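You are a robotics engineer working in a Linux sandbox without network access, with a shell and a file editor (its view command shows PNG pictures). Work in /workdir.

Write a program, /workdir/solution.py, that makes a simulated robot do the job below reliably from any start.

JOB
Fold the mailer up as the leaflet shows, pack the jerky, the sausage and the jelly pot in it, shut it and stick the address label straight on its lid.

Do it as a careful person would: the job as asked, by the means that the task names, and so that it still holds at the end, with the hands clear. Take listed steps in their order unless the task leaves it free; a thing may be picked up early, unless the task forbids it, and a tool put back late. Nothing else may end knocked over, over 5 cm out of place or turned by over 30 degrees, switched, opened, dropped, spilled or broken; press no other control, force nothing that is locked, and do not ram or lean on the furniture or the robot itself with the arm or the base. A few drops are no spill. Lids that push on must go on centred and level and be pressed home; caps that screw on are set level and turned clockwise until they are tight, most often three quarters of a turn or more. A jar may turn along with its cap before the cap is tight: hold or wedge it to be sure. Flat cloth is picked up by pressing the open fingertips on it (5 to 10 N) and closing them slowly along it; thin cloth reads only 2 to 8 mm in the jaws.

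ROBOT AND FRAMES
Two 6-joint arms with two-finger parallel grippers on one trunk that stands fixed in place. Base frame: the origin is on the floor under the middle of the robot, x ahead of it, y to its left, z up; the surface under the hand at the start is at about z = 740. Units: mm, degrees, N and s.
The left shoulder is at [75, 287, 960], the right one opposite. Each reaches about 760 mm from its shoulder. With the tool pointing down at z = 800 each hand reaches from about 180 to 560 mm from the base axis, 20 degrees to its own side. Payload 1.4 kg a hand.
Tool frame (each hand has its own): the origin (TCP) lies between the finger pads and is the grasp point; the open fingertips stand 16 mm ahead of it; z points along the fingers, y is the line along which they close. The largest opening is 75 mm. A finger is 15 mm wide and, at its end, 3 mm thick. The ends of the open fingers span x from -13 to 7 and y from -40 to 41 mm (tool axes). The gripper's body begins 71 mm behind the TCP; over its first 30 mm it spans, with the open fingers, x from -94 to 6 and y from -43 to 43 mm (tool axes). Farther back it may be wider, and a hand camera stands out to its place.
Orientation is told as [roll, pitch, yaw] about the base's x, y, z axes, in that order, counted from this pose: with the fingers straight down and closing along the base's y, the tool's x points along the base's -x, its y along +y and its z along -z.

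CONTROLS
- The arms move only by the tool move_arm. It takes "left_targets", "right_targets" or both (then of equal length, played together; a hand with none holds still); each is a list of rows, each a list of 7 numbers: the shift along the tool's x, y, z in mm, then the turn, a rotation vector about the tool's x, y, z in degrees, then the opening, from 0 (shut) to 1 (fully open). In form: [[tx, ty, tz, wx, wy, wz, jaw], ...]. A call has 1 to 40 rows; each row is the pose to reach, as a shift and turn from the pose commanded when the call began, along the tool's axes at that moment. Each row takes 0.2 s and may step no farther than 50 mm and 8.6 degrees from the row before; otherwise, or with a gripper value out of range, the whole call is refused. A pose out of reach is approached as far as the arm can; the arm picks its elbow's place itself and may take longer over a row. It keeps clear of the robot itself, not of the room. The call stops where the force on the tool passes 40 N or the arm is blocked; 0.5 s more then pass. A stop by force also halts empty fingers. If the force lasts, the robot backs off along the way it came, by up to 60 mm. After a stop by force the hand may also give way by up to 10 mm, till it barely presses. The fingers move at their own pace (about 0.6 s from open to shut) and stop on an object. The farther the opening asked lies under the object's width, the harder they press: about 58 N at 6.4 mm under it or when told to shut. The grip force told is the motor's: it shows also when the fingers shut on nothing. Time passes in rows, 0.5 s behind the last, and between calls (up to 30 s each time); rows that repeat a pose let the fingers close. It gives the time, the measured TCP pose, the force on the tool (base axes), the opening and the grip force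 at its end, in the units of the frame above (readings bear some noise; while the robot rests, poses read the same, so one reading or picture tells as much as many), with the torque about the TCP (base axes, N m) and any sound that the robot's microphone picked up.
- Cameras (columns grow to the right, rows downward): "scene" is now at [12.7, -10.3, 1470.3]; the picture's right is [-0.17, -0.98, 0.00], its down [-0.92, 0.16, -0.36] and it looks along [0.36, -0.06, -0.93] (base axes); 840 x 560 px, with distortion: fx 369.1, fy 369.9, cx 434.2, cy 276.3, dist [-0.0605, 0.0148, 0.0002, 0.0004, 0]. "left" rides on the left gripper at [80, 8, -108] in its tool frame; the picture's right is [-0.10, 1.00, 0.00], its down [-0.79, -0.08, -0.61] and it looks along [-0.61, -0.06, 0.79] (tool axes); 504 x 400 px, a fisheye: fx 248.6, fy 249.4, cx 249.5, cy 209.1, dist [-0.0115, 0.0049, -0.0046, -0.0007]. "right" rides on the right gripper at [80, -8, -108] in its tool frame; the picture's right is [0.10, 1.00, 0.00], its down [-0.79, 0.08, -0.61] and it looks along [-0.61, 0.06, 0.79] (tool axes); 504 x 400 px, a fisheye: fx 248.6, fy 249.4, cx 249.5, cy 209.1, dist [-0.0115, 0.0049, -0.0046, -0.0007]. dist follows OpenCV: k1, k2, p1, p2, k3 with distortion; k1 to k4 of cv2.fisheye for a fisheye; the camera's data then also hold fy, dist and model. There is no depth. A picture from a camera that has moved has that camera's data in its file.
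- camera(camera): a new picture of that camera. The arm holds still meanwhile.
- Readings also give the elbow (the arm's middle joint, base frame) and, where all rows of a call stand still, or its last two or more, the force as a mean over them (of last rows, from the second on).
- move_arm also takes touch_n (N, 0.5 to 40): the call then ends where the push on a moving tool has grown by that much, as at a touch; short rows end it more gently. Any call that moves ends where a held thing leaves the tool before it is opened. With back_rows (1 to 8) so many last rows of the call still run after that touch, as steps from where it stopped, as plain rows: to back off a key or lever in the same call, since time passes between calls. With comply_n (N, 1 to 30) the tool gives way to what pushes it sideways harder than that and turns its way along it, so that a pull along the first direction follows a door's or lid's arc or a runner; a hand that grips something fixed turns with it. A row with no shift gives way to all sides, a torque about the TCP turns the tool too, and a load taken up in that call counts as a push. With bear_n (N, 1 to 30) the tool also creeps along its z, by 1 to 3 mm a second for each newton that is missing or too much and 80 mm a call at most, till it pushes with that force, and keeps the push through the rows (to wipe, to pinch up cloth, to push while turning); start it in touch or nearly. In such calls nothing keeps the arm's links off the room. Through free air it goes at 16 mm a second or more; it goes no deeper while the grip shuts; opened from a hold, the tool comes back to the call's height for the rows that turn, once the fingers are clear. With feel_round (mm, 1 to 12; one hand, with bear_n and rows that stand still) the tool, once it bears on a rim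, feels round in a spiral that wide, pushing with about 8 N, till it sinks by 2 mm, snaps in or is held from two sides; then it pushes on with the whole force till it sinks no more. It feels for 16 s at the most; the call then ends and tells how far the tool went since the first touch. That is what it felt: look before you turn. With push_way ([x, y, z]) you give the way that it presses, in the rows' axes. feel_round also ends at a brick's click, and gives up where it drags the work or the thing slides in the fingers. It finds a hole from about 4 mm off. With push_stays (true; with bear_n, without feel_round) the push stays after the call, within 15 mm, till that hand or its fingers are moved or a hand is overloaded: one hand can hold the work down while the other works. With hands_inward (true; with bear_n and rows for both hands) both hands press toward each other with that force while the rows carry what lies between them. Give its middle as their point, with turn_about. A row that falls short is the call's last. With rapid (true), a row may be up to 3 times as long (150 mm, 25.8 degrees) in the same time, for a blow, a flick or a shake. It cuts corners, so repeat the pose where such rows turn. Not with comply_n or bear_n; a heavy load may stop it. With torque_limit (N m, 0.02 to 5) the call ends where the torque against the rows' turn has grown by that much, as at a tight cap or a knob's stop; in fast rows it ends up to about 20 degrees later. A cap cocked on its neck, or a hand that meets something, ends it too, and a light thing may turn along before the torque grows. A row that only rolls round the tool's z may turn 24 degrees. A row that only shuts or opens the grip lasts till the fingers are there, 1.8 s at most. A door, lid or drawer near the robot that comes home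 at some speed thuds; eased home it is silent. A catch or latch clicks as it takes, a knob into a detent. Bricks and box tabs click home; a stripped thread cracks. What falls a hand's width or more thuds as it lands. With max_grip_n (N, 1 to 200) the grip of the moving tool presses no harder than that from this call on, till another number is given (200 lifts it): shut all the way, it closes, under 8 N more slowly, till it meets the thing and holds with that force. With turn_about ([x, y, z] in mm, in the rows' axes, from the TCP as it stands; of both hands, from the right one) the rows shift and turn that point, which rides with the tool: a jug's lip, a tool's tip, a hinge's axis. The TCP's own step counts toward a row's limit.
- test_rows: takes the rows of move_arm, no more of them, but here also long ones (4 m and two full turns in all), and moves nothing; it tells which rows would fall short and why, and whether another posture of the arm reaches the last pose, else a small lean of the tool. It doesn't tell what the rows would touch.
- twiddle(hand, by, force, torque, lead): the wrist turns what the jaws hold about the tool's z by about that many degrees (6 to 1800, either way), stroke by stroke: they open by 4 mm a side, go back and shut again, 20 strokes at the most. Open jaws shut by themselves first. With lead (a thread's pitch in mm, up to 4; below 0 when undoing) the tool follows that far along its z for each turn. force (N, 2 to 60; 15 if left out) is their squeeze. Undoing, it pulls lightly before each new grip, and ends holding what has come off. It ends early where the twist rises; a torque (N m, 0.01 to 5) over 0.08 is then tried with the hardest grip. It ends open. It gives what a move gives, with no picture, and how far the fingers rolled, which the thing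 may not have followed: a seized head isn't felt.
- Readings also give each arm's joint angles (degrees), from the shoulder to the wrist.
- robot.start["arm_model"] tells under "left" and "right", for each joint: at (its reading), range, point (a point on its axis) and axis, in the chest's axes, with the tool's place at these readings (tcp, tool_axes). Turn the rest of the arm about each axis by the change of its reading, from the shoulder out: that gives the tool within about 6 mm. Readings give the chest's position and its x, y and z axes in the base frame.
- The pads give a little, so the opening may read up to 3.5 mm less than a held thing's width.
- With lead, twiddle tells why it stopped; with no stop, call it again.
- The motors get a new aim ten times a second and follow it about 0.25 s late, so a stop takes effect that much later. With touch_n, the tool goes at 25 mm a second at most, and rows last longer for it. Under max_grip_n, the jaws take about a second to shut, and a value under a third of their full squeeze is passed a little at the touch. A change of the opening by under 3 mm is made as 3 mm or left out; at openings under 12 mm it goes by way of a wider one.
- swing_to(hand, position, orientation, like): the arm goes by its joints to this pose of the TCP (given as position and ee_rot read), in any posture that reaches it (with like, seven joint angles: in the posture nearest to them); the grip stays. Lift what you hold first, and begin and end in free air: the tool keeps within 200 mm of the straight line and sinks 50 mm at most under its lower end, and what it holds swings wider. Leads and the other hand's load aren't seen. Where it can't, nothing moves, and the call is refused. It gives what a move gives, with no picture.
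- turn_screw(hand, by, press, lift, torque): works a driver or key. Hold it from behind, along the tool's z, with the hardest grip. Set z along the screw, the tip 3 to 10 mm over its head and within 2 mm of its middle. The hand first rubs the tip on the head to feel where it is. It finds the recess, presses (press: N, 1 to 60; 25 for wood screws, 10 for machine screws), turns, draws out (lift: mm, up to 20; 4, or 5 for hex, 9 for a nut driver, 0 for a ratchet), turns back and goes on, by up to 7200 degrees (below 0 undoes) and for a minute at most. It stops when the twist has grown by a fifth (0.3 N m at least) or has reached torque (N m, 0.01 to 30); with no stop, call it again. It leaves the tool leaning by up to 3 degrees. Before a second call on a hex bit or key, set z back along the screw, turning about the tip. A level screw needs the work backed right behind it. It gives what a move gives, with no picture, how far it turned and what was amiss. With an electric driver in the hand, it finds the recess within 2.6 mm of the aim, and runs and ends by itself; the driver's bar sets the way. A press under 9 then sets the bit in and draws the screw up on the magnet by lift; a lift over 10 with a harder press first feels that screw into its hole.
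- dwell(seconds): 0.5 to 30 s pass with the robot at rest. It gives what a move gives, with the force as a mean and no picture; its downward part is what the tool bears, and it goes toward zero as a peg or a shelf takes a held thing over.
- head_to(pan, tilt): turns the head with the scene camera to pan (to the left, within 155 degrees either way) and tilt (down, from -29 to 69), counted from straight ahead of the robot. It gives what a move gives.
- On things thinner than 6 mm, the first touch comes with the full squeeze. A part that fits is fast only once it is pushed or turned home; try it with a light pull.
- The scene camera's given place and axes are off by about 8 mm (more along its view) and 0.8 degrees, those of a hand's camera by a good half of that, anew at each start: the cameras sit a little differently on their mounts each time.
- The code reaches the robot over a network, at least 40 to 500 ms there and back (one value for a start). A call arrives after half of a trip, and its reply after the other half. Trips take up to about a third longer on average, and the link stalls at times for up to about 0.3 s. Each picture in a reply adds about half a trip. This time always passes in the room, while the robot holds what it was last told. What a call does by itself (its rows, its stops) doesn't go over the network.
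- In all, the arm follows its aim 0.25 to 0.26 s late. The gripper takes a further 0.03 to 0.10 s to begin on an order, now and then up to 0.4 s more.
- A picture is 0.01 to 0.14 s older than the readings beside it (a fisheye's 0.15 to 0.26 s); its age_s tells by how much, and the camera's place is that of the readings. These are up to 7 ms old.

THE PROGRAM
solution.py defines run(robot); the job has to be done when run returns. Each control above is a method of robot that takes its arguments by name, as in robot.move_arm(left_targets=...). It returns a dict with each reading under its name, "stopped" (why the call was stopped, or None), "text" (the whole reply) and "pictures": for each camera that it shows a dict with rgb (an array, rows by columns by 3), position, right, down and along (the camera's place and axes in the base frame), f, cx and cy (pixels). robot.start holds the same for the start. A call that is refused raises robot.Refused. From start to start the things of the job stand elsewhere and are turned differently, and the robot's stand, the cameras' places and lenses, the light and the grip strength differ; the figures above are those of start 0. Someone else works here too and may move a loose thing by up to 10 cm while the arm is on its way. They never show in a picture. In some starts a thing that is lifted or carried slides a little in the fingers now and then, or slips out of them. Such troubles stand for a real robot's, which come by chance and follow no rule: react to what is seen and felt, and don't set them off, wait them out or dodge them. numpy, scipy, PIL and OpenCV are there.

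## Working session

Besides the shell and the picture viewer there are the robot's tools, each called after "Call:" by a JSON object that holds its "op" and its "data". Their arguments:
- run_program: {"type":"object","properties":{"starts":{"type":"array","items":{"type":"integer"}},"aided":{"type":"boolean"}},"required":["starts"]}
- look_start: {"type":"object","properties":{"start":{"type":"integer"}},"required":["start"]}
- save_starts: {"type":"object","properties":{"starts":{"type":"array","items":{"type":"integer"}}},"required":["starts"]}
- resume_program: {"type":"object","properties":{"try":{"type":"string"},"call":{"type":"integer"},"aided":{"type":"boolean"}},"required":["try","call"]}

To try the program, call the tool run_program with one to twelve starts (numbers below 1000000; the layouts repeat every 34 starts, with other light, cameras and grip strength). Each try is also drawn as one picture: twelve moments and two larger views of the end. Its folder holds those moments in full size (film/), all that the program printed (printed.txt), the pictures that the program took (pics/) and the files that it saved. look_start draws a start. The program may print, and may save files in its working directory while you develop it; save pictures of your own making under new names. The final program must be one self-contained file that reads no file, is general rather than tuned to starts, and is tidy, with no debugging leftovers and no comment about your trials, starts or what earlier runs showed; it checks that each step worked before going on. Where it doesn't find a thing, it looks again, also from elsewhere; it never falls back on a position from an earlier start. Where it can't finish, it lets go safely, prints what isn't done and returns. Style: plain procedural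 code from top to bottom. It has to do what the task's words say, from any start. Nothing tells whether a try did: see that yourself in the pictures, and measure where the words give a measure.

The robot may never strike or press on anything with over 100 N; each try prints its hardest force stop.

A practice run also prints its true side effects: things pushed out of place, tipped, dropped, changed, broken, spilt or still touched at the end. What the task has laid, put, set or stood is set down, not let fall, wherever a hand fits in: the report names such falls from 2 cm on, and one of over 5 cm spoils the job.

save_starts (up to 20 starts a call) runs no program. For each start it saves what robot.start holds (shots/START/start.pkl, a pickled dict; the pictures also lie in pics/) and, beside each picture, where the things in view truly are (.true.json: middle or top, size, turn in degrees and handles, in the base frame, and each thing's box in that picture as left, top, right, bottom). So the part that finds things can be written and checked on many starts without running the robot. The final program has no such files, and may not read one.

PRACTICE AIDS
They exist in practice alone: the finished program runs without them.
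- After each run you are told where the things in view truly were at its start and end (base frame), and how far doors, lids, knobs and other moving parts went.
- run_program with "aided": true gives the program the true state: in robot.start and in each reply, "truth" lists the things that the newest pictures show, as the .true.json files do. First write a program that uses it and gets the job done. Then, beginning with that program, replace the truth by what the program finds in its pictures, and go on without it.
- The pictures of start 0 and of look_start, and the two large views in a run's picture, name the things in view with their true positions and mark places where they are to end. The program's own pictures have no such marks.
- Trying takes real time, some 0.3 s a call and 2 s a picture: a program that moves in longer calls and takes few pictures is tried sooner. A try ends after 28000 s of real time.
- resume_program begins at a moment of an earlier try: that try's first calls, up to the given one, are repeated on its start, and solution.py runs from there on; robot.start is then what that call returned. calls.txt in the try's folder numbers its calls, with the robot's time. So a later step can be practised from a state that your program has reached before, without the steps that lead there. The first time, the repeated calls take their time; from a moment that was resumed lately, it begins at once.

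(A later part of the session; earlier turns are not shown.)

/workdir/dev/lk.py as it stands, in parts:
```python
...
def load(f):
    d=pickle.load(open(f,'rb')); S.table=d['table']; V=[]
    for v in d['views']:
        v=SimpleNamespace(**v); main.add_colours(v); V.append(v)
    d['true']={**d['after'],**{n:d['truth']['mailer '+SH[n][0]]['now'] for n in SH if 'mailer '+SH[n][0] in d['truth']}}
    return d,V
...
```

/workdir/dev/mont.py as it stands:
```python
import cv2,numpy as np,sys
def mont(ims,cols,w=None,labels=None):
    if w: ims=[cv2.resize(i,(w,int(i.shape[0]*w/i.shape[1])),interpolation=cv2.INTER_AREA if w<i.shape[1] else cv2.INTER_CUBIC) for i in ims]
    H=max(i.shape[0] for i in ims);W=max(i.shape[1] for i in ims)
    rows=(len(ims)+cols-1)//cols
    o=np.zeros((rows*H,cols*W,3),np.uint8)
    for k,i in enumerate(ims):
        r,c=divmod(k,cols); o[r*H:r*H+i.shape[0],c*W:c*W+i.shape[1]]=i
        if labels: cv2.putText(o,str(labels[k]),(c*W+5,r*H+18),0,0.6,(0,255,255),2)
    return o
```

```bash
cd /workdir; cat src/4_fold.py
```

```text
# ---------------------------------------------------------------- lifting flat panels

def hold_down(hand, point, R, bias):
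    """Press the floor on the table with shut fingertips."""
    travel(hand, tip(point + 110 * Z, R, 0))
    touch = tip(point + 4 * Z, R)
    move(hand, tip(point + 25 * Z, R), step=25)
    move(hand, touch, lean(hand, touch, -4 * Z), step=8)
    spot = vec(*point[:2], where(hand)[2])
    if spot[2] > TABLE_Z + 12:
        raise Failure(f'the {hand} hand did not get down to the floor of the mailer')
    for force in (19, 15, 12):
        if not move(hand, lean(hand, tip(spot, R), bias - force * Z), step=6):
            break


def toward_robot(way):
    across = np.cross(Z, way)
    return across if across[0] < 0 else -across


def lifter(hand, edge, way, radius):
    """What a hand needs to swing a panel up: its free edge, the way to its hinge and how far that is."""
    camera_side = toward_robot(way)
    return SimpleNamespace(hand=hand, edge=edge, way=way, radius=radius, camera_side=camera_side, ground=0, shift=0,
                           face=3 * np.sign(frame(-Z, camera_side)[:, 1] @ way))


def at_edge(lift, ahead, height, push=0, up=0, tilt=-8, back=0):
    """Shut fingertips, flat side first, `ahead` of where the edge lay; `back` leans the hand toward the robot."""
    R = rot(np.cross(Z, lift.camera_side), back) @ tilted(lift.way, tilt, lift.camera_side)
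    pose = tip(lift.edge + ahead * lift.way + (lift.ground + height) * Z, R, 0, y=lift.face)
    return lean(lift.hand, pose, push * lift.way + up * Z)


def on_arc(lift, angle, reach, force=0, push=0, tilt=45, back=0, under=2):
    """Fingertips on the panel's underside, `reach` from its hinge; `push` is a force toward the hinge."""
    c, s = cos_sin(angle)
    return at_edge(lift, lift.shift + lift.radius - reach * c - under * s, reach * s + under * (.75 - c),
                   push * c + force * s, force * c - push * s, tilt, back)


def got_to(lift):
    offset = where(lift.hand, vec(0, lift.face, TIP[2])) - lift.edge
    return offset @ lift.way, offset[2] - lift.ground


def creep_to_edge(lift, aim):
    """The fingertips would stick on the table, so they float just over it until the edge stops them."""
    height = 1.5
    move(lift.hand, at_edge(lift, aim - 4, height + 3), at_edge(lift, aim, height), step=6)
    for _ in range(14):
        ahead, over = got_to(lift)
        if aim - ahead > 12 or ahead > 9:
            break
        height += np.clip(1 - over, -1, 1)
        aim += 3.5 * (abs(1 - over) < .7 or aim - ahead > 6)
        move(lift.hand, at_edge(lift, ahead, height, .17 * (aim - ahead)))
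    ahead = got_to(lift)[0]
    move(lift.hand, *[at_edge(lift, ahead, 0, 1.5, -2.5)] * 2, at_edge(lift, ahead, 0, 2.8, -1), step=4)
    lift.shift = np.clip(got_to(lift)[0], -8, 8)


def hook(lift, first_lift, crease):
    """Get the fingertips under the free edge of a flat panel and lift it by 20 degrees.

    The edge is first raised by friction and let go, which leaves a gap under it for the second
    go. `crease` is the force that bends it.
    """
    hand = lift.hand
    travel(hand, at_edge(lift, -18, 90))
    move(hand, at_edge(lift, -18, 15), step=25)
    move(hand, at_edge(lift, -16, 3), at_edge(lift, -16, 0, 0, -3), step=8)
    lift.ground += np.clip(got_to(lift)[1], -5, 5)
    move(hand, at_edge(lift, -16, 5))
    creep_to_edge(lift, -12)
    move(hand, *(at_edge(lift, lift.shift, first_lift + more, 2.8, 2.2) for more in (-1, 0)), step=3)
    move(hand, at_edge(lift, lift.shift - 12, first_lift + 2), step=10)
    creep_to_edge(lift, lift.shift - 10)
    firm, yielding = max(2.8, crease), 10 if crease > 3 else 20
    arc = [on_arc(lift, angle, lift.radius, 1 + crease * min(1, angle / yielding), 2.8 if angle < 5 else firm, tilt, under=0)
           for angle, tilt in ((1, 0), (2, 10), (3, 20), (4, 30), (6, 40), (8, 45), (12, 45), (16, 45), (20, 45))]
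    move(hand, *arc[:6], step=5)
    move(hand, *arc[6:], step=8)


# ---------------------------------------------------------------- front and back wall

def overbend(lift, start, tilt, force):
    """Bend a wall far over, until its ears meet the sides with this force, so that it springs back to upright."""
    follow(lift.hand, [on_arc(lift, angle, 56, tilt=tilt) for angle in (*np.arange(start, 140, 8), 143)], 22)
    for angle in np.arange(146, 163, 2):
        follow(lift.hand, [on_arc(lift, angle, 56, tilt=tilt)], 26)
        c, s = cos_sin(angle)
        if felt(lift.hand) @ (s * lift.way + c * Z) > force:
            break
    dwell(20)
    move(lift.hand, on_arc(lift, 130, 56, 4, tilt=tilt), on_arc(lift, 105, 56, 2, tilt=tilt),
         on_arc(lift, 75, 56, tilt=tilt), on_arc(lift, 25, 56, tilt=55), step=15)


def look_at_walls(**expected):
    """Look with both hands aside. Bending a wall far over also bends its ears and the lid back."""
    ranges = {'front': (0, 110), 'back': (0, 110), 'lid': (-70, 50)}
    ranges.update({f'{side} {wall} ear': (-50, 130) for side in SIDE for wall in ('front', 'back')})
    park('left', 'right')
    look('left', 'right', **{name: (expected.get(name, S.box[name]), *limits) for name, limits in ranges.items()
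                             if name in ('front', 'back') or S.box[PANELS[name][0]] > 30})


def fold_front_wall():
    for _ in range(6):
        way = box_way(0, 1, 0)
        lift = lifter('right', box_point(25, -131, 0), way, 69)
        hold_down('left', box_point(25, 25, 0), tilted(-way, 30, toward_robot(way)), -2.5 * way)
        if S.box['front'] < 25:
            hook(lift, 4, 4.5)
            move('right', on_arc(lift, 30, 66, 4, 3), on_arc(lift, 45, 58, 4, 1),
                 *(on_arc(lift, angle, 55, 4.5) for angle in (60, 75, 85)), step=8)
            look('right', front=(75, 0, 110))
        else:
            travel('right', on_arc(lift, 45, 160))
            move('right', on_arc(lift, 8, 95), on_arc(lift, 12, 60), on_arc(lift, S.box['front'] - 10, 56), step=15)
        if S.box['front'] >= 25:
            overbend(lift, S.box['front'] + 10, 45, 12)
            S.box['front'] = 85
        move('right', on_arc(lift, 20, 110), on_arc(lift, 45, 160), step=25)
        lift_off('left')
        look_at_walls()
        if S.box['front'] > 72:
            return
    raise Failure('the front wall could not be folded up')


def fold_back_wall():
    """The lid is lifted by its flap; the fingertips then slide down it to the back wall."""
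    for _ in range(6):
        way = box_way(0, -1, 0)
        lift = lifter('left', box_point(0, 313, 0), way, 251)
        hold_down('right', box_point(0, -24, 0), tilted(-way, 10, toward_robot(way)), -2.5 * way)
        if S.box['back'] + S.box['lid'] < 30:
            hook(lift, 35, 1.3)
            move('left', on_arc(lift, 22, 240, 1.5, 1, 60), on_arc(lift, 24, 212, 1.5, 1, 70), on_arc(lift, 28, 172, 2, 1, 70),
                 on_arc(lift, 40, 160, 2, 0, 68), on_arc(lift, 55, 150, 2, 0, 66), on_arc(lift, 70, 140, 2, 0, 65), step=15)
            move('left', on_arc(lift, 68, 100, 2, 0, 65), on_arc(lift, 66, 56, 3, 1, 65), on_arc(lift, 85, 56, 5, 0, 60), step=12)
            look('left', back=(80, 0, 110), lid=(0, -40, 40))
        else:
            travel('left', on_arc(lift, 20, 290, tilt=55))
            move('left', on_arc(lift, 14, 255, tilt=62), on_arc(lift, 18, 130, tilt=65), on_arc(lift, 25, 56, tilt=58), step=20)
        if S.box['back'] >= 25:
            overbend(lift, S.box['back'] + 5, 52, 18)
            S.box.update(back=80, lid=-30)
        move('left', on_arc(lift, 20, 130, tilt=65), on_arc(lift, 20, 255, tilt=62), step=20)
        lift_off('right')
        look_at_walls()
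        if S.box['back'] > 68:
            return
    raise Failure('the back wall could not be folded up')


def carrying_poses(hand, heading, goal):
    """Poses that pinch the front wall and slide the mailer toward `goal`, as far as the hand reaches."""
    start = vec(S.box['x'], S.box['y'], S.box['yaw'])
    change = vec(*(goal[:2] - start[:2]), wrap(goal[2] - start[2]))
    along = 35 * np.sign(box_way(1, 0, 0) @ vec(-.5, SIDE[hand], 0)) * (abs(change[2]) > 25)
    poses = []
    for x, y, yaw in np.linspace(start, start + change, 13):
        p, R, _ = tip(vec(x, y, TABLE_Z) + rot(Z, yaw) @ vec(along, -63, 38), frame(-Z, rot(Z, yaw + heading) @ X))
        if min(ease(hand, (p + height * Z, R)) for height in (0, 70)) < 5:
            break
        poses.append(((p, R, None), {'x': x, 'y': y, 'yaw': yaw}))
    return hand, poses


def carry_to(spot):
    """Slide the mailer to a spot by its front wall, in as many bites as it takes."""
    for _ in range(6):
        if is_at(spot, 12, 5):
            return
        hands = ('right', 'left') if S.box['yaw'] < -50 else ('right',)
        hand, route = max((carrying_poses(hand, heading, vec(*S.spots[spot])) for hand in hands for heading in (0, 180)),
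                          key=lambda option: len(option[1]))
        if len(route) < 2:
            break
        (p, R, _), away = route[0][0], box_way(0, -7, 0)
        travel(hand, (p + away + 70 * Z, R, 60))
        move(hand, (p + away + 12 * Z, R, None), (p, R, None), step=20)
        jaws(hand, 0, 30)
        move(hand, *(pose for pose, _ in route[1:]), step=15)
        jaws(hand, 45)
        lift_off(hand, height=70)
        S.box.update(route[-1][1])
        look_at_walls()
    raise Failure('the mailer could not be brought into place')


# ---------------------------------------------------------------- the sides

EAR_ANGLES = (-35, 0, 45, 90, 150)
# At these angles of an ear: the bearing of the wrist from the fingertips, the tilt, the camera's bearing,
# and how far from the hinge and how high the fingertips touch.
EAR_HAND = {'front': ((-58, -58, -42, -10, 12), (20, 39, 45, 48, 44), (-15, -35, -55, -55, -20), [45] * 5, [13] * 5),
            'back': ((12, 11, 4, -25, -40), (53, 53, 55, 56, 61), (-80, -77, -80, -110, -128),
                     (45, 45, 45, 39, 36), (13, 13, 13, 13, 25))}


def hold_floor(side):
    s = -SIDE[side]
    R = rot(box_way(1, 0, 0), 23) @ tilted(box_way(s, 0, 0), 8, box_way(0, -1, 0))
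    hold_down(OTHER[side], box_point(-45 * s, -14, 0), R, box_way(s, 0, 0))


def on_ear(side, wall, angle, off=(0, 0, 0)):
    """Fingertips low down on an ear's outer face; `off` shifts them outward, away from the floor and up."""
    s, e = -SIDE[side], 1 if wall == 'back' else -1
    (c, n), (ce, ne) = cos_sin(S.box[wall]), cos_sin(angle)
    up, inward = vec(0, e * c, n), vec(0, -e * n, c)
    bearing, tilt, camera, reach, height = (np.interp(angle, EAR_ANGLES, values) for values in EAR_HAND[wall])
    outward, camera_side = (box_way(*(rot(Z, turn) @ X * (s, 1, 1))) for turn in (bearing - off[0] / 4, camera))
    point = vec(97.5 * s, 61.5 * e, 1.5) + height * up + reach * (ce * s * X + ne * inward) + vec(s, e, 1) * off
    return against(box_point(*point), box_way(*(ce * inward - ne * s * X)), tilted(-outward, tilt, camera_side))


def fold_ear(side, wall):
    """Push an ear round until it nearly lies against its wall; it springs back to square."""
    start = np.clip(S.box[f'{side} {wall} ear'] - 22, -55, 60)
    off = (55, 8, 4) if wall == 'back' and start < 40 else (0, 0, 0)
    travel(side, on_ear(side, wall, start, np.add(off, (0, 0, 100))))
    move(side, on_ear(side, wall, start, off), on_ear(side, wall, start), step=20)
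    follow(side, [on_ear(side, wall, angle) for angle in (*np.arange(start + 15, 145, 15), 152, 152)], 4)
    dwell(8)
    move(side, *(on_ear(side, wall, angle) for angle in (130, 100, 75, 55)), step=15)
    move(side, on_ear(side, wall, 55, (45, 0, 10)), on_ear(side, wall, 55, (55, 0, 100)), step=25)


def behind_wing(side, back, lid, off=0, x=105):
    """Fingertips `off` behind the lid's wing, with back wall and lid at these angles."""
    s = -SIDE[side]
    (c, n), (cl, nl) = cos_sin(back), cos_sin(back + lid)
    point, normal = box_point(x * s, 61.5 + 69 * c + 80 * cl, 1.5 + 69 * n + 80 * nl), box_way(0, -nl, cl)
    return against(point - off * normal, normal, tilted(unit(box_way(-s, .15, 0)), 66, box_way(0, -1, 0)))


def right_back_wall(side):
    """Push the lid forward until the back ear stands on the floor, and on, so that it weighs less on the wall."""
    start = S.box['back'], S.box['lid']
    p, R, _ = behind_wing(side, *start, 30, 180)
    travel(side, (p + 40 * Z, R, 0))
    move(side, (p, R, 0), behind_wing(side, *start, 30), step=20)
    follow(side, [behind_wing(side, *angles) for angles in (*np.linspace(start, (92, 12), 7), (92, 12))], 3)
    dwell(4)
    move(side, behind_wing(side, 85, -10), behind_wing(side, 85, -10, 20), behind_wing(side, 85, -10, 20, 180), step=12)
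    lift_off(side, height=40)
    S.box.update(back=85, lid=-10)


def right_front_wall(side):
    s = -SIDE[side]
    R = rot(box_way(1, 0, 0), 10) @ tilted(box_way(-s, 0, 0), 20, box_way(-s, -.7, 0))

    def at(y, z, force=0):
        return lean(side, tip(box_point(80 * s, y, z), R, 0), box_way(0, force, 0))

    travel(side, at(-105, 110))
    move(side, at(-105, 45), at(-80, 45), at(-64, 45, 1.5), step=15)
    move(side, at(-95, 50), at(-95, 110), step=20)
    S.box['front'] = 85


def raise_side(side):
    """Stand the side's outer and inner wall up as one; the fingertips stay behind the inner wall."""
    s = -SIDE[side]
    for _ in range(5):
        lift = lifter(side, box_point(246 * s, -8, 0), box_way(-s, 0, 0), 145)
        hook(lift, 20, 1.8)
        move(side, *(on_arc(lift, angle, reach, force, push, tilt, np.interp(angle, (20, 75), (0, 25))) for angle, reach, force, push, tilt in (
            (30, 138, 1.5, 1, 50), (45, 125, 1.5, 0, 50), (60, 118, 1.5, 0, 45), (75, 118, 2, 0, 45), (88, 118, 2, 0, 45))), step=12)
        look(side, **{side + '_outer': (75, 0, 100), side + '_top': (8, 0, 40), side + '_inner': (8, 0, 40)})
        if S.box[side + ' outer'] > 40:
            p, R, _ = on_arc(lift, 90, 122)
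            return in_box(p + R @ TIP)[0] * s - 105.8
    raise Failure(f'the {side} side could not be lifted')


def rolling(side, shift, angle, tilt, force, gap):
    """The inner of the open fingers on the inner wall, which has come over by this angle in all."""
    s, (c, n) = -SIDE[side], cos_sin(angle)
    inward = box_way(-s, 0, 0)
    R = rot(box_way(1, 0, 0), np.interp(angle, (150, 225), (25, 35))) @ tilted(inward, tilt, box_way(0, -1, 0))
    finger = np.sign(R[:, 1] @ inward) * gap / 2
    x = np.interp(angle, (90, 180, 270), (100.9, 98.5, 94)) + 50 * c + np.interp(angle, (90, 180, 270), (4, 2, 1.5)) * n
    z = np.interp(angle, (180, 270), (74, 70)) + 50 * n - 2 * c
    point = box_point(s * (shift + x), np.interp(angle, (150, 225), (-8, 22)), z)
    return lean(side, tip(point, R, gap, y=finger), force * (inward * n + Z * c), vec(0, finger, TIP[2]))


def roll_over(side, shift):
    """Bend the inner wall over the ears with one finger, while the other keeps the outer wall up."""
    move(side, *(rolling(side, shift, 90, 45, 2.5, gap) for gap in range(0, 76, 15)), step=10)
    move(side, *(rolling(side, shift, *stage) for stage in (
        (105, 42, 4, 75), (120, 36, 4, 75), (135, 28, 4, 75), (150, 18, 4, 75), (165, 8, 4, 75), (185, 0, 4, 72))), step=10)


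def regain_side(side):
    """Get the jaws back astride a side that has sprung open."""
    s = -SIDE[side]

    def at(x, z, tilt, gap, force=0):
        R = rot(box_way(1, 0, 0), 25) @ tilted(box_way(-s, 0, 0), tilt, box_way(0, -1, 0))
        finger = np.sign(R[:, 1] @ box_way(s, 0, 0)) * gap / 2
        return lean(side, tip(box_point(s * x, 0, z), R, gap, y=finger), box_way(-s * force, 0, 0))

    travel(side, at(185, 110, 45, OPEN))
    move(side, at(185, 35, 45, OPEN), at(140, 35, 45, OPEN, 1), at(104, 45, 45, OPEN, 3), at(104, 55, 20, 62, 3), step=12)


def astride(side, shift, height, gap, down=0, outward=0, pitch=45):
    """Both fingers down along the double wall; at the full pitch the crook of the hand lies on its top."""
    s = -SIDE[side]
    point = box_point(s * (shift + 97.5 + max(gap - 10, 0) / 2 * (outward > 0)), pitch - 10, height)
    pose = tip(point, rot(box_way(1, 0, 0), pitch) @ frame(-Z, box_way(0, -1, 0)), gap)
    return lean(side, lean(side, pose, -down * Z, vec(8, 0, -65)), box_way(s * outward, 0, 0))


def lock_side(side, shift):
    """Squeeze the walls together and press the tabs into their slots."""
    move(side, *(rolling(side, shift, angle, 0, force, gap) for angle, force, gap in (
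        (200, 3, 62), (212, 3, 52), (225, 2, 44), (240, 1, 34), (250, 1, 30))), step=6)
    for height in (12, 16):  # the top must be free to rise while the tabs sweep over the floor
        move(side, astride(side, shift, height, 30, pitch=35), step=5)
        jaws(side, 0)
        if jaw_gap(side) < 15:
            break
    jaws(side, 14)
    move(side, astride(side, shift, 18, 14, 3), step=5)
    for _ in range(3):
        jaws(side, 0)
        move(side, astride(side, shift, 18, 0, 15, 5), step=6)
        move(side, astride(side, shift, 18, 20, 15, 5))
        move(side, astride(side, shift, 18, 20, 20, 4), step=8)
        if S.clicks >= 2:
            break
        move(side, astride(side, shift, 22, 14, 2), step=8)
    move(side, astride(side, shift, 25, 35), step=8)
    move(side, astride(side, shift, 115, 35), step=20)


def wall_ranges():
    return {'front': (S.box['front'], 50, 100), 'back': (S.box['back'], 50, 100), 'lid': (S.box['lid'], -70, 50)}


def right_walls(side):
    """The ears of a wall that leans outward stand too high for a side to roll over them."""
    if 'back' not in S.fixed:
        right_back_wall(side)
        right_front_wall(side)
        look(side, **wall_ranges())


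def fold_ears(side):
    carry_to('right' if side == 'right' else 'rest')
    hold_floor(side)
    for _ in range(4):
        undone = [wall for wall in ('front', 'back') if S.box[f'{side} {wall} ear'] < 78]
        if not undone:
            break
        for wall in undone:
            fold_ear(side, wall)
        look(side, **{f'{side} {wall} ear': (85, -50, 110) for wall in ('front', 'back')}, **wall_ranges())
    else:
        raise Failure(f'the {side} ears could not be folded in')
    right_walls(side)


def fold_side(side):
    """Roll a side over its ears until its tabs are heard to click in and it is seen to stand."""
    shift = raise_side(side)
    roll_over(side, shift)
    for _ in range(4):
        S.clicks = 0
        lock_side(side, shift)
        lift_off(OTHER[side])
        park('left', 'right')
        locked = {side + ' ' + part: 90 for part in ('outer', 'top', 'inner', 'front ear', 'back ear')}
        S.box.update(locked, front=88, back=88)
        look('left', 'right', lid=(S.box['lid'], -70, 50), **{side + '_outer': (90, 20, 95)})
        if S.clicks and S.box[side + ' outer'] > 75:
            S.fixed.update(locked, front=88, back=88)
            return S.box.update(S.fixed)
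        look('left', 'right', **wall_ranges(), **{side + '_outer': (50, 20, 95), side + '_top': (40, 10, 100), side + '_inner': (70, 30, 120)})
        hold_floor(side)
        right_walls(side)
        regain_side(side)
        shift = 0
    raise Failure(f'the {side} side could not be locked')
```

```bash
cd /workdir; cat src/6_close.py; cat dev/log.sh dev/v.py
```

```text
# ---------------------------------------------------------------- shutting the lid

LID_HINGE = vec(0, 62.5, 70.7)
LID_LENGTH = 119


def lid_opening():
    return 180 - S.box['back'] - S.box['lid']


def lid_axes(opening):
    """The way along the lid and the way its inner face looks, when it stands open by this angle."""
    c, s = cos_sin(opening)
    return vec(0, -c, s), vec(0, -s, -c)


def both_hands(pose, stages, **options):
    move_hands({hand: [pose(hand, *stage) for stage in stages] for hand in SIDE}, **options)


def look_at_lid(**expected):
    ranges = {'lid': (-60, 95), 'flap': (-10, 120), 'left wing': (-10, 110), 'right wing': (-10, 110)}
    S.box.update({name.replace('_', ' '): angle for name, angle in expected.items()})
    park('left', 'right')
    look('left', 'right', **{name: (S.box[name], *limits) for name, limits in ranges.items()})


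def pinching_wing(hand, opening, fold, gap, back=0):
    """Jaws on both faces of a wing that is folded by this angle."""
    s = -SIDE[hand]
    c, n = cos_sin(fold)
    along, inward = lid_axes(opening)
    point = LID_HINGE + 90 * s * X + 72 * along + 36 * (c * s * X + n * inward)
    along, inward = lid_axes(min(opening, 102 - gap / 15))
    out = c * s * X + n * inward
    z = -unit(along + out)
    return tip(box_point(*(point - back * z)), frame(box_way(*z), box_way(*out)), gap)


def crease_wings():
    """Bend the wings past square, one at a time, as the hands would meet between them."""
    for _ in range(4):
        opening, folds = lid_opening(), {hand: S.box[hand + ' wing'] for hand in SIDE}
        if min(folds.values()) > 50:
            return
        for hand in SIDE:
            travel(hand, pinching_wing(hand, opening, folds[hand], OPEN, 55))
        move_hands({hand: [pinching_wing(hand, opening, folds[hand], OPEN)] for hand in SIDE}, step=15)
        move_hands({hand: [pinching_wing(hand, opening / 2 + 51, folds[hand], 40), pinching_wing(hand, 102, folds[hand], 8)]
                    for hand in SIDE}, step=10)
        move_hands({hand: [(None, None, 0)] for hand in SIDE}, max_grip_n=30)
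        move_hands({hand: [pinching_wing(hand, 102, fold, 0) for fold in np.linspace(folds[hand], 88, 4)] for hand in SIDE},
                   step=10, turn=6)
        for first in SIDE:
            move_hands({hand: [pinching_wing(hand, 102, 118 if hand == first else 66, 0)] for hand in SIDE}, step=10, turn=6)
            dwell(2)
        both_hands(pinching_wing, [(102, 64, 0)], step=15)
        move_hands({hand: [(None, None, 40)] for hand in SIDE}, max_grip_n=200)
        both_hands(pinching_wing, [(102, 64, 40, 55)], step=15)
        both_hands(lambda hand: (box_point(-230 * SIDE[hand], 0, 210), None, None), [()])
        look_at_lid(left_wing=63, right_wing=63)
    raise Failure('the wings of the lid could not be folded in')


def pinching_flap(opening, fold, slope, gap, back=0):
    """The left jaws on both faces of the tuck flap; `slope` is theirs, counted like the lid's opening."""
    z = -.866 * lid_axes(slope)[0] + .5 * X
    point = LID_HINGE - 15 * X + LID_LENGTH * lid_axes(opening)[0] + 30 * lid_axes(opening - fold)[0]
    return tip(box_point(*(point - back * z)), frame(box_way(*z), box_way(-1, 0, 0)), gap)


def crease_flap():
    for _ in range(4):
        opening, fold = lid_opening(), S.box['flap']
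        if fold > 48:
            return
        slope = min(70, opening - fold)
        travel('left', pinching_flap(min(opening, 105), fold, min(50, slope), OPEN, 50))
        move('left', pinching_flap(opening, fold, slope, OPEN, 50), pinching_flap(opening, fold, slope, OPEN), step=15)
        move('left', pinching_flap(opening / 2 + 55, fold / 2 + 10, slope / 2 + 40, 40), pinching_flap(110, 25, 80, 8), step=10)
        jaws('left', 0, 30)
        move('left', pinching_flap(110, 50, 50, 0), pinching_flap(113, 80, 25, 0), pinching_flap(122, 110, 6, 0), step=10, turn=6)
        dwell(5)
        move('left', pinching_flap(116, 65, 50, 0), step=15)
        jaws('left', 40)
        move('left', pinching_flap(116, 65, 50, 40, 60), (box_point(-230, -40, 230), None, None), step=15)
        look_at_lid(flap=62)
    raise Failure('the tuck flap could not be folded in')


def steering_wing(hand, opening, fold, reach, gap, force=0, drag=0, off=0, up=0):
    """One open finger presses a wing inward, `reach` from its hinge, while the other drives the lid."""
    s = -SIDE[hand]
    (c, n), (along, inward) = cos_sin(fold), lid_axes(opening)
    out, push = c * s * X + n * inward, c * inward - n * s * X
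    R = rot(box_way(1, 0, 0), np.interp(opening, (30, 100), (38, 5))) @ rot(Z, 16 * s) @ \
        tilted(box_way(-s, 0, 0), 32, box_way(-s, 0, 0))
    point = LID_HINGE + s * (90 + off) * X + np.interp(opening, (40, 80), (80, 68)) * along + reach * out - 2 * push + up * Z
    pose = tip(box_point(*point), R, gap, x=6, y=np.sign(R[:, 1] @ box_way(*inward)) * (gap / 2 + 1.5))
    return lean(hand, pose, box_way(*(force * push + drag * inward)))


def enter_wings():
    """Lower the lid with the wings held in, so far that they stay caught between the side walls."""
    opening = max(lid_opening(), 78)
    for hand in SIDE:
        travel(hand, steering_wing(hand, opening, 62, 46, 70, off=70))
    both_hands(steering_wing, [(opening, 62, 46, 70, 0, 0, 10), (opening - 2, 75, 46, 68, 1),
                               (opening - 6, 90, 45, 58, 1.5), (opening - 8, 104, 43, 50, 2)], step=10)
    both_hands(steering_wing, [stage for stage in (
        (90, 104, 42, 48, 2, .4), (75, 103, 40, 46, 2, .7), (60, 103, 38, 44, 2, 1), (48, 102, 36, 42, 1.8, 1),
        (32, 96, 34, 42, 1.5, 1.2)) if stage[0] < opening - 8], step=10)
    both_hands(steering_wing, [(24, 91, 24, 28, .5, 1.8)], step=8)
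    dwell(4)
    both_hands(steering_wing, [(36, 88, 26, 40), (46, 88, 34, 60, 0, 0, 25), (46, 88, 34, 60, 0, 0, 70, 30)], step=10)
    look_at_lid(lid=40, left_wing=88, right_wing=88)


def over_flap(opening, fold, force=0, slope=None, gap=None, on_lid=False, up=0):
    """The left jaws astride the ridge of lid and flap. Without a gap they hold the flap at this fold."""
    (along, inward), (flap_along, flap_inward) = lid_axes(opening), lid_axes(opening - fold)
    front = LID_HINGE + LID_LENGTH * along + 40 * flap_along - 2 * flap_inward
    back = LID_HINGE + (LID_LENGTH - 40) * along - 2 * inward
    across, gap = (vec(0, *cos_sin(slope)), gap) if gap else (unit(back - front), np.linalg.norm(back - front))
    middle = back - across * gap / 2 if on_lid else front + across * gap / 2
    R = frame(box_way(.45, across[2], -across[1]), box_way(-1, 0, 0))
    return lean('left', tip(box_point(*(middle + vec(-10, 0, up))), R, gap, x=6), -force * Z)


def tuck_flap():
    """Squeeze the flap in so that it clears the front wall, and press the lid home."""
    opening, fold = lid_opening(), S.box['flap']
    low = max(40, opening - 8)
    travel('left', over_flap(opening, fold - 10, 0, 10, OPEN, up=30), 210)
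    move('left', over_flap(opening, fold - 10, 0, 10, OPEN), step=10)
    follow('left', [over_flap(angle, bend, 0, 8, gap) for angle, bend, gap in zip(
        np.linspace(opening, low, 5), np.linspace(fold + 5, 112, 5), (75, 75, 75, 68, 60))], 5)
    follow('left', [over_flap(angle, 118) for angle in (low, *np.arange(low - 6, 40, -8), 38, 33, 28)] + [over_flap(22, 112)], 5)
    move('left', over_flap(19, 100, 3.5, 25, 50, True), over_flap(16, 100, 3.5, 12, 72, True), step=10)
    move('left', over_flap(0, 90, 4, 12, 72, True), over_flap(0, 90, 10, 12, 72, True), step=8)
    dwell(10)
    move('left', over_flap(0, 90, 0, 12, 72, True, 10), over_flap(0, 90, 0, 12, 72, True, 130), step=20)
    look_at_lid(lid=90, flap=89, left_wing=89, right_wing=89)


def raise_lid(opening):
    """Lift the lid by a fingertip under its flap."""
    R = tilted(box_way(1, 0, 0), 65, box_way(0, -1, 0))

    def under(angle, aside=0, force=0, down=0):
        point = LID_HINGE + LID_LENGTH * lid_axes(angle)[0] + 48 * lid_axes(angle - S.box['flap'])[0]
        return lean('left', tip(box_point(*(point - vec(64 + aside, 0, down))), R, 0), force * Z)

    start = lid_opening()
    travel('left', under(start, 90, down=28), 130)
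    move('left', under(start, down=28), *(under(angle, force=1.5) for angle in np.linspace(start, opening, 5)), step=10)
    dwell(3)
    move('left', under(opening - 20, down=15), under(opening - 20, 90, down=15), step=15)
    look_at_lid(lid=100 - opening)


def shut_lid():
    for _ in range(10):
        opening, wings_in = lid_opening(), min(S.box['left wing'], S.box['right wing']) > 72
        if opening < 8 and S.box['flap'] > 75:
            S.fixed.update({'back': 90, 'lid': 91, 'flap': 89, 'left wing': 89, 'right wing': 89})
            return S.box.update(S.fixed)
        if opening < 36:
            raise_lid(62)
        elif opening < 60 or opening < 85 and wings_in:
            tuck_flap()
        else:
            enter_wings()
    raise Failure('the lid could not be shut')


#!/bin/bash
d=$(ls -d /workdir/runs/${1}* | sort | tail -1); echo $d; cat $d/log.txt
#!/usr/bin/env python3
"""v.py [run] [-c cam] [-n last n] [-s start idx] [-w width] [-k cols] [--crop x0,y0,x1,y1 (scene)]"""
import sys,glob,argparse,os;sys.path.insert(0,'/workdir/dev')
from mont import *
a=argparse.ArgumentParser();a.add_argument('run',nargs='?');a.add_argument('-c',default='');a.add_argument('-n',type=int,default=6);a.add_argument('-w',type=int,default=600);a.add_argument('-k',type=int,default=3);a.add_argument('--crop',default='220,90,640,400');a.add_argument('-i');a.add_argument('-o',default='a');a.add_argument('-f',action='store_true')
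a=a.parse_args()
ds=sorted(glob.glob('/workdir/runs/*'),key=lambda d:(int(os.path.basename(d).split('_')[0]),d))
d=[x for x in ds if os.path.basename(x).startswith(a.run)][-1] if a.run else ds[-1]
fs=sorted(glob.glob(d+('/film/*' if a.f else f'/pics/*{a.c}')+'.png'),key=lambda f:int(os.path.basename(f).split('_')[0]))
print(d,' '.join(os.path.basename(f)[:-4].replace('scene','s').replace('left','l').replace('right','r').replace('_','') for f in fs[-60:]))
if a.i: ids=[int(x) for x in a.i.split(',')]; fs=[f for f in fs if int(os.path.basename(f).split('_')[0]) in ids]
else: fs=fs[-a.n:]
x0,y0,x1,y1=map(int,a.crop.split(','))
ims=[]
for f in fs:
    im=cv2.imread(f)
    im=im[y0:y1,x0:x1] if im.shape[1]>600 else im[::-1,::-1]
    g=np.log(.45)/np.log(np.clip(np.median(im)/255,.1,.8)); ims.append((255*(im/255.)**min(1,g)).astype(np.uint8))
cv2.imwrite(f'/workdir/dev/{a.o}.png',mont(ims,min(a.k,len(ims)),a.w,[os.path.basename(f)[:-4] for f in fs]))
```

```bash
cd /workdir/dev; cat t35.py; cat ed.py build.py; python - <<'E'
import pickle
L=pickle.load(open('layouts.pkl','rb')); print(type(L)); print(L[30] if not isinstance(L,dict) or 30 in L else list(L.items())[0])
E
```

```text
from clr import *
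import pickle
L=pickle.load(open('layouts.pkl','rb'))
for s in (30,13,0,10):
    d=L[s]
    vars(S).update(d); choose_spots(); x,y,_=S.spots['rest']; setbox(460,y)
    way=label_way(); ac=np.cross(Z,way)
    print(s,S.table)
    for name,sh in (('0',0*way),('+a',38*ac),('-a',-38*ac),('-2a',-80*ac))[:4 if s==30 else 1]:
        O=[]
        for g in((t,sw,c) for t in(45,40,35,30,25,20) for sw in range(-75,76,5) for c in(1,-1)):
            a=min(ease('right',p) for p in taking_poses(g,sh)[:3]+taking_poses(g,sh)[-2:]); b=min(ease('right',p) for p in laying_poses(g)[::3])
            O.append((round(min(a,b)),g,round(a),round(b)))
        O.sort(reverse=True); print('  ',name,O[:3],[o for o in O if o[1][0]>=30][:1],[o for o in O if o[1][0]>=35][:1])
for sw in (-30,-40,-45,-50,-60): 
    P=laying_poses((30,sw,-1)); print(sw,[round(ease('right',p)) for p in P],[round(margin('right',p)) for p in P],true_joints('right',P[5]))
def sub(f,a,b,n=1):
    f='/workdir/src/'+f; s=open(f).read(); assert s.count(a)>=1,(f,a); assert n==0 or s.count(a)==1,('many',a); open(f,'w').write(s.replace(a,b))
def between(f,a,b,new):
    f='/workdir/src/'+f; s=open(f).read(); i=s.index(a); j=s.index(b,i+1) if b else len(s); open(f,'w').write(s[:i]+new+s[j:])
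import glob
open('/workdir/dev/main.py','w').write(''.join(open(f).read() for f in sorted(glob.glob('/workdir/src/*.py'))).rstrip()+'\n')
<class 'dict'>
{'box': {'x': np.float64(372.74119697283936), 'y': np.float64(18.578420869330838), 'yaw': np.float64(-133.4438134963454), 'front': 0, 'back': 0, 'lid': 0, 'flap': 0, 'left front ear': 0, 'left back ear': 0, 'left wing': 0, 'left outer': 0, 'left top': 0, 'left inner': 0, 'right front ear': 0, 'right back ear': 0, 'right wing': 0, 'right outer': 0, 'right top': 0, 'right inner': 0}, 'things': {'sausage': namespace(place=array([525., 344., 740.]), turn=-144.0), 'jerky': namespace(place=array([276., 424., 740.]), turn=-130.0), 'jelly pot': namespace(place=array([234., 243., 740.]), turn=-102.0), 'label': namespace(place=array([ 241., -356.,  740.]), turn=-12.0)}, 'table': namespace(front=np.float64(195.0), back=750, left=np.float64(636.4599999999973), right=np.float64(-625.0))}
```

```bash
cd /workdir/dev; ./log.sh 097 | tail -40
```

```text
/workdir/runs/097_start30
  52 find label scene 0.86 err [-7. -2.] 0
[-19.9 -98.    0. ]
  61 slide_feeder:1900 addre240,-366,75 y-101 t0 label280,-374,37 y-101 t0 r[ 283 -178  21]g70
  62 slide_feeder:1900 addre239,-372,75 y-101 t0 label279,-380,38 y-101 t0 r[ 292 -176  19]g70
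  63 slide_feeder:1900 addre237,-382,75 y-101 t0 label277,-390,37 y-101 t0 r[ 301 -180  21]g70
  64 slide_feeder:1900 addre235,-392,75 y-101 t0 label275,-400,37 y-101 t0 r[ 311 -183  21]g70
  65 slide_feeder:1900 addre232,-404,75 y-101 t0 label272,-412,37 y-101 t0 r[ 323 -186  22]g70
  66 slide_feeder:1900 addre230,-413,75 y-101 t0 label270,-422,38 y-101 t0 r[ 333 -183  23]g70
  67 slide_feeder:1900 addre228,-426,75 y-101 t0 label268,-434,38 y-101 t0 r[ 343 -194  21]g70
  68 slide_feeder:1900 addre225,-439,75 y-101 t0 label265,-447,37 y-101 t0 r[ 356 -194  23]g70
  69 slide_feeder:1900 addre223,-449,75 y-101 t0 label264,-457,37 y-101 t0 r[ 366 -196  21]g70
  72 find label scene 0.75 err [-7. -1.] 0
  74 take_label:1911  r[ 414 -270 136]g45 right hand out of reach, approached as far as the arm can:row 2 (row 2: the arm would meet the robot's body; short by 12.0 mm and 0.0 degrees)
  77 find label right 0.69 err [-3.  3.] -1
  78 take_label:1916  r[ 413 -271 134]g45 right hand out of reach, approached as far as the arm can:row 1 (row 1: the arm would meet the robot's body; short by 7.0 mm and 0.0 degrees)
  80 take_label:1917 addre219,-449,75 y-101 t1 r[ 412 -258 110]g0
grip (45, 45, 1) 3.781059459805725
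  held (45, 45, 1) None
[219.0, -449.0, 815.0] -101.0 1 [438.3 -55.3 889.5]
  90 find label scene 0.73 err [-7.  0.] 0
  92 take_label:1911  r[ 413 -269 137]g45 right hand out of reach, approached as far as the arm can:row 2 (row 2: the arm would meet the robot's body; short by 16.0 mm and 0.0 degrees)
  95 find label right 0.65 err [-4.  3.] 0
  96 take_label:1916  r[ 412 -269 136]g45 right hand out of reach, approached as far as the arm can:row 1 (row 1: the arm would meet the robot's body; short by 9.0 mm and 0.0 degrees)
grip (45, 45, 1) 2.8131174385038236
  held (45, 45, 1) None
[219.0, -449.0, 814.0] -101.0 1 [440.  -54.9 892.9]
  120 slide_feeder:1900 addre219,-446,75 y-101 t1 r[ 484 -218  19]g70
  121 slide_feeder:1900 addre221,-438,75 y-102 t1 label266,-448,37 y-102 t0 r[ 476 -218  21]g70
  122 slide_feeder:1900 addre224,-429,75 y-102 t1 label268,-439,37 y-103 t0 r[ 467 -216  23]g70
  123 slide_feeder:1900 addre225,-420,75 y-102 t1 label270,-430,37 y-103 t0 r[ 458 -213  21]g70
  124 slide_feeder:1900 addre227,-411,75 y-102 t1 label272,-421,37 y-102 t0 r[ 449 -211  22]g70
  125 slide_feeder:1900 addre229,-400,75 y-101 t1 label274,-410,37 y-102 t0 r[ 438 -210  22]g70
  126 slide_feeder:1900 addre231,-390,75 y-101 t1 label276,-400,37 y-102 t0 r[ 427 -209  23]g70
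  127 slide_feeder:1900 addre234,-376,75 y-101 t1 label278,-386,38 y-101 t0 r[ 414 -205  22]g70
  128 slide_feeder:1900 addre236,-366,75 y-101 t1 label280,-375,37 y-101 t0 r[ 403 -205  21]g70
  129 slide_feeder:1900 addre238,-356,75 y-101 t1 label283,-366,37 y-101 t0 r[ 394 -201  21]g70
  130 slide_feeder:1901 addre239,-349,75 y-101 t1 label284,-359,37 y-101 t0 r[ 421 -205 105]g70
```

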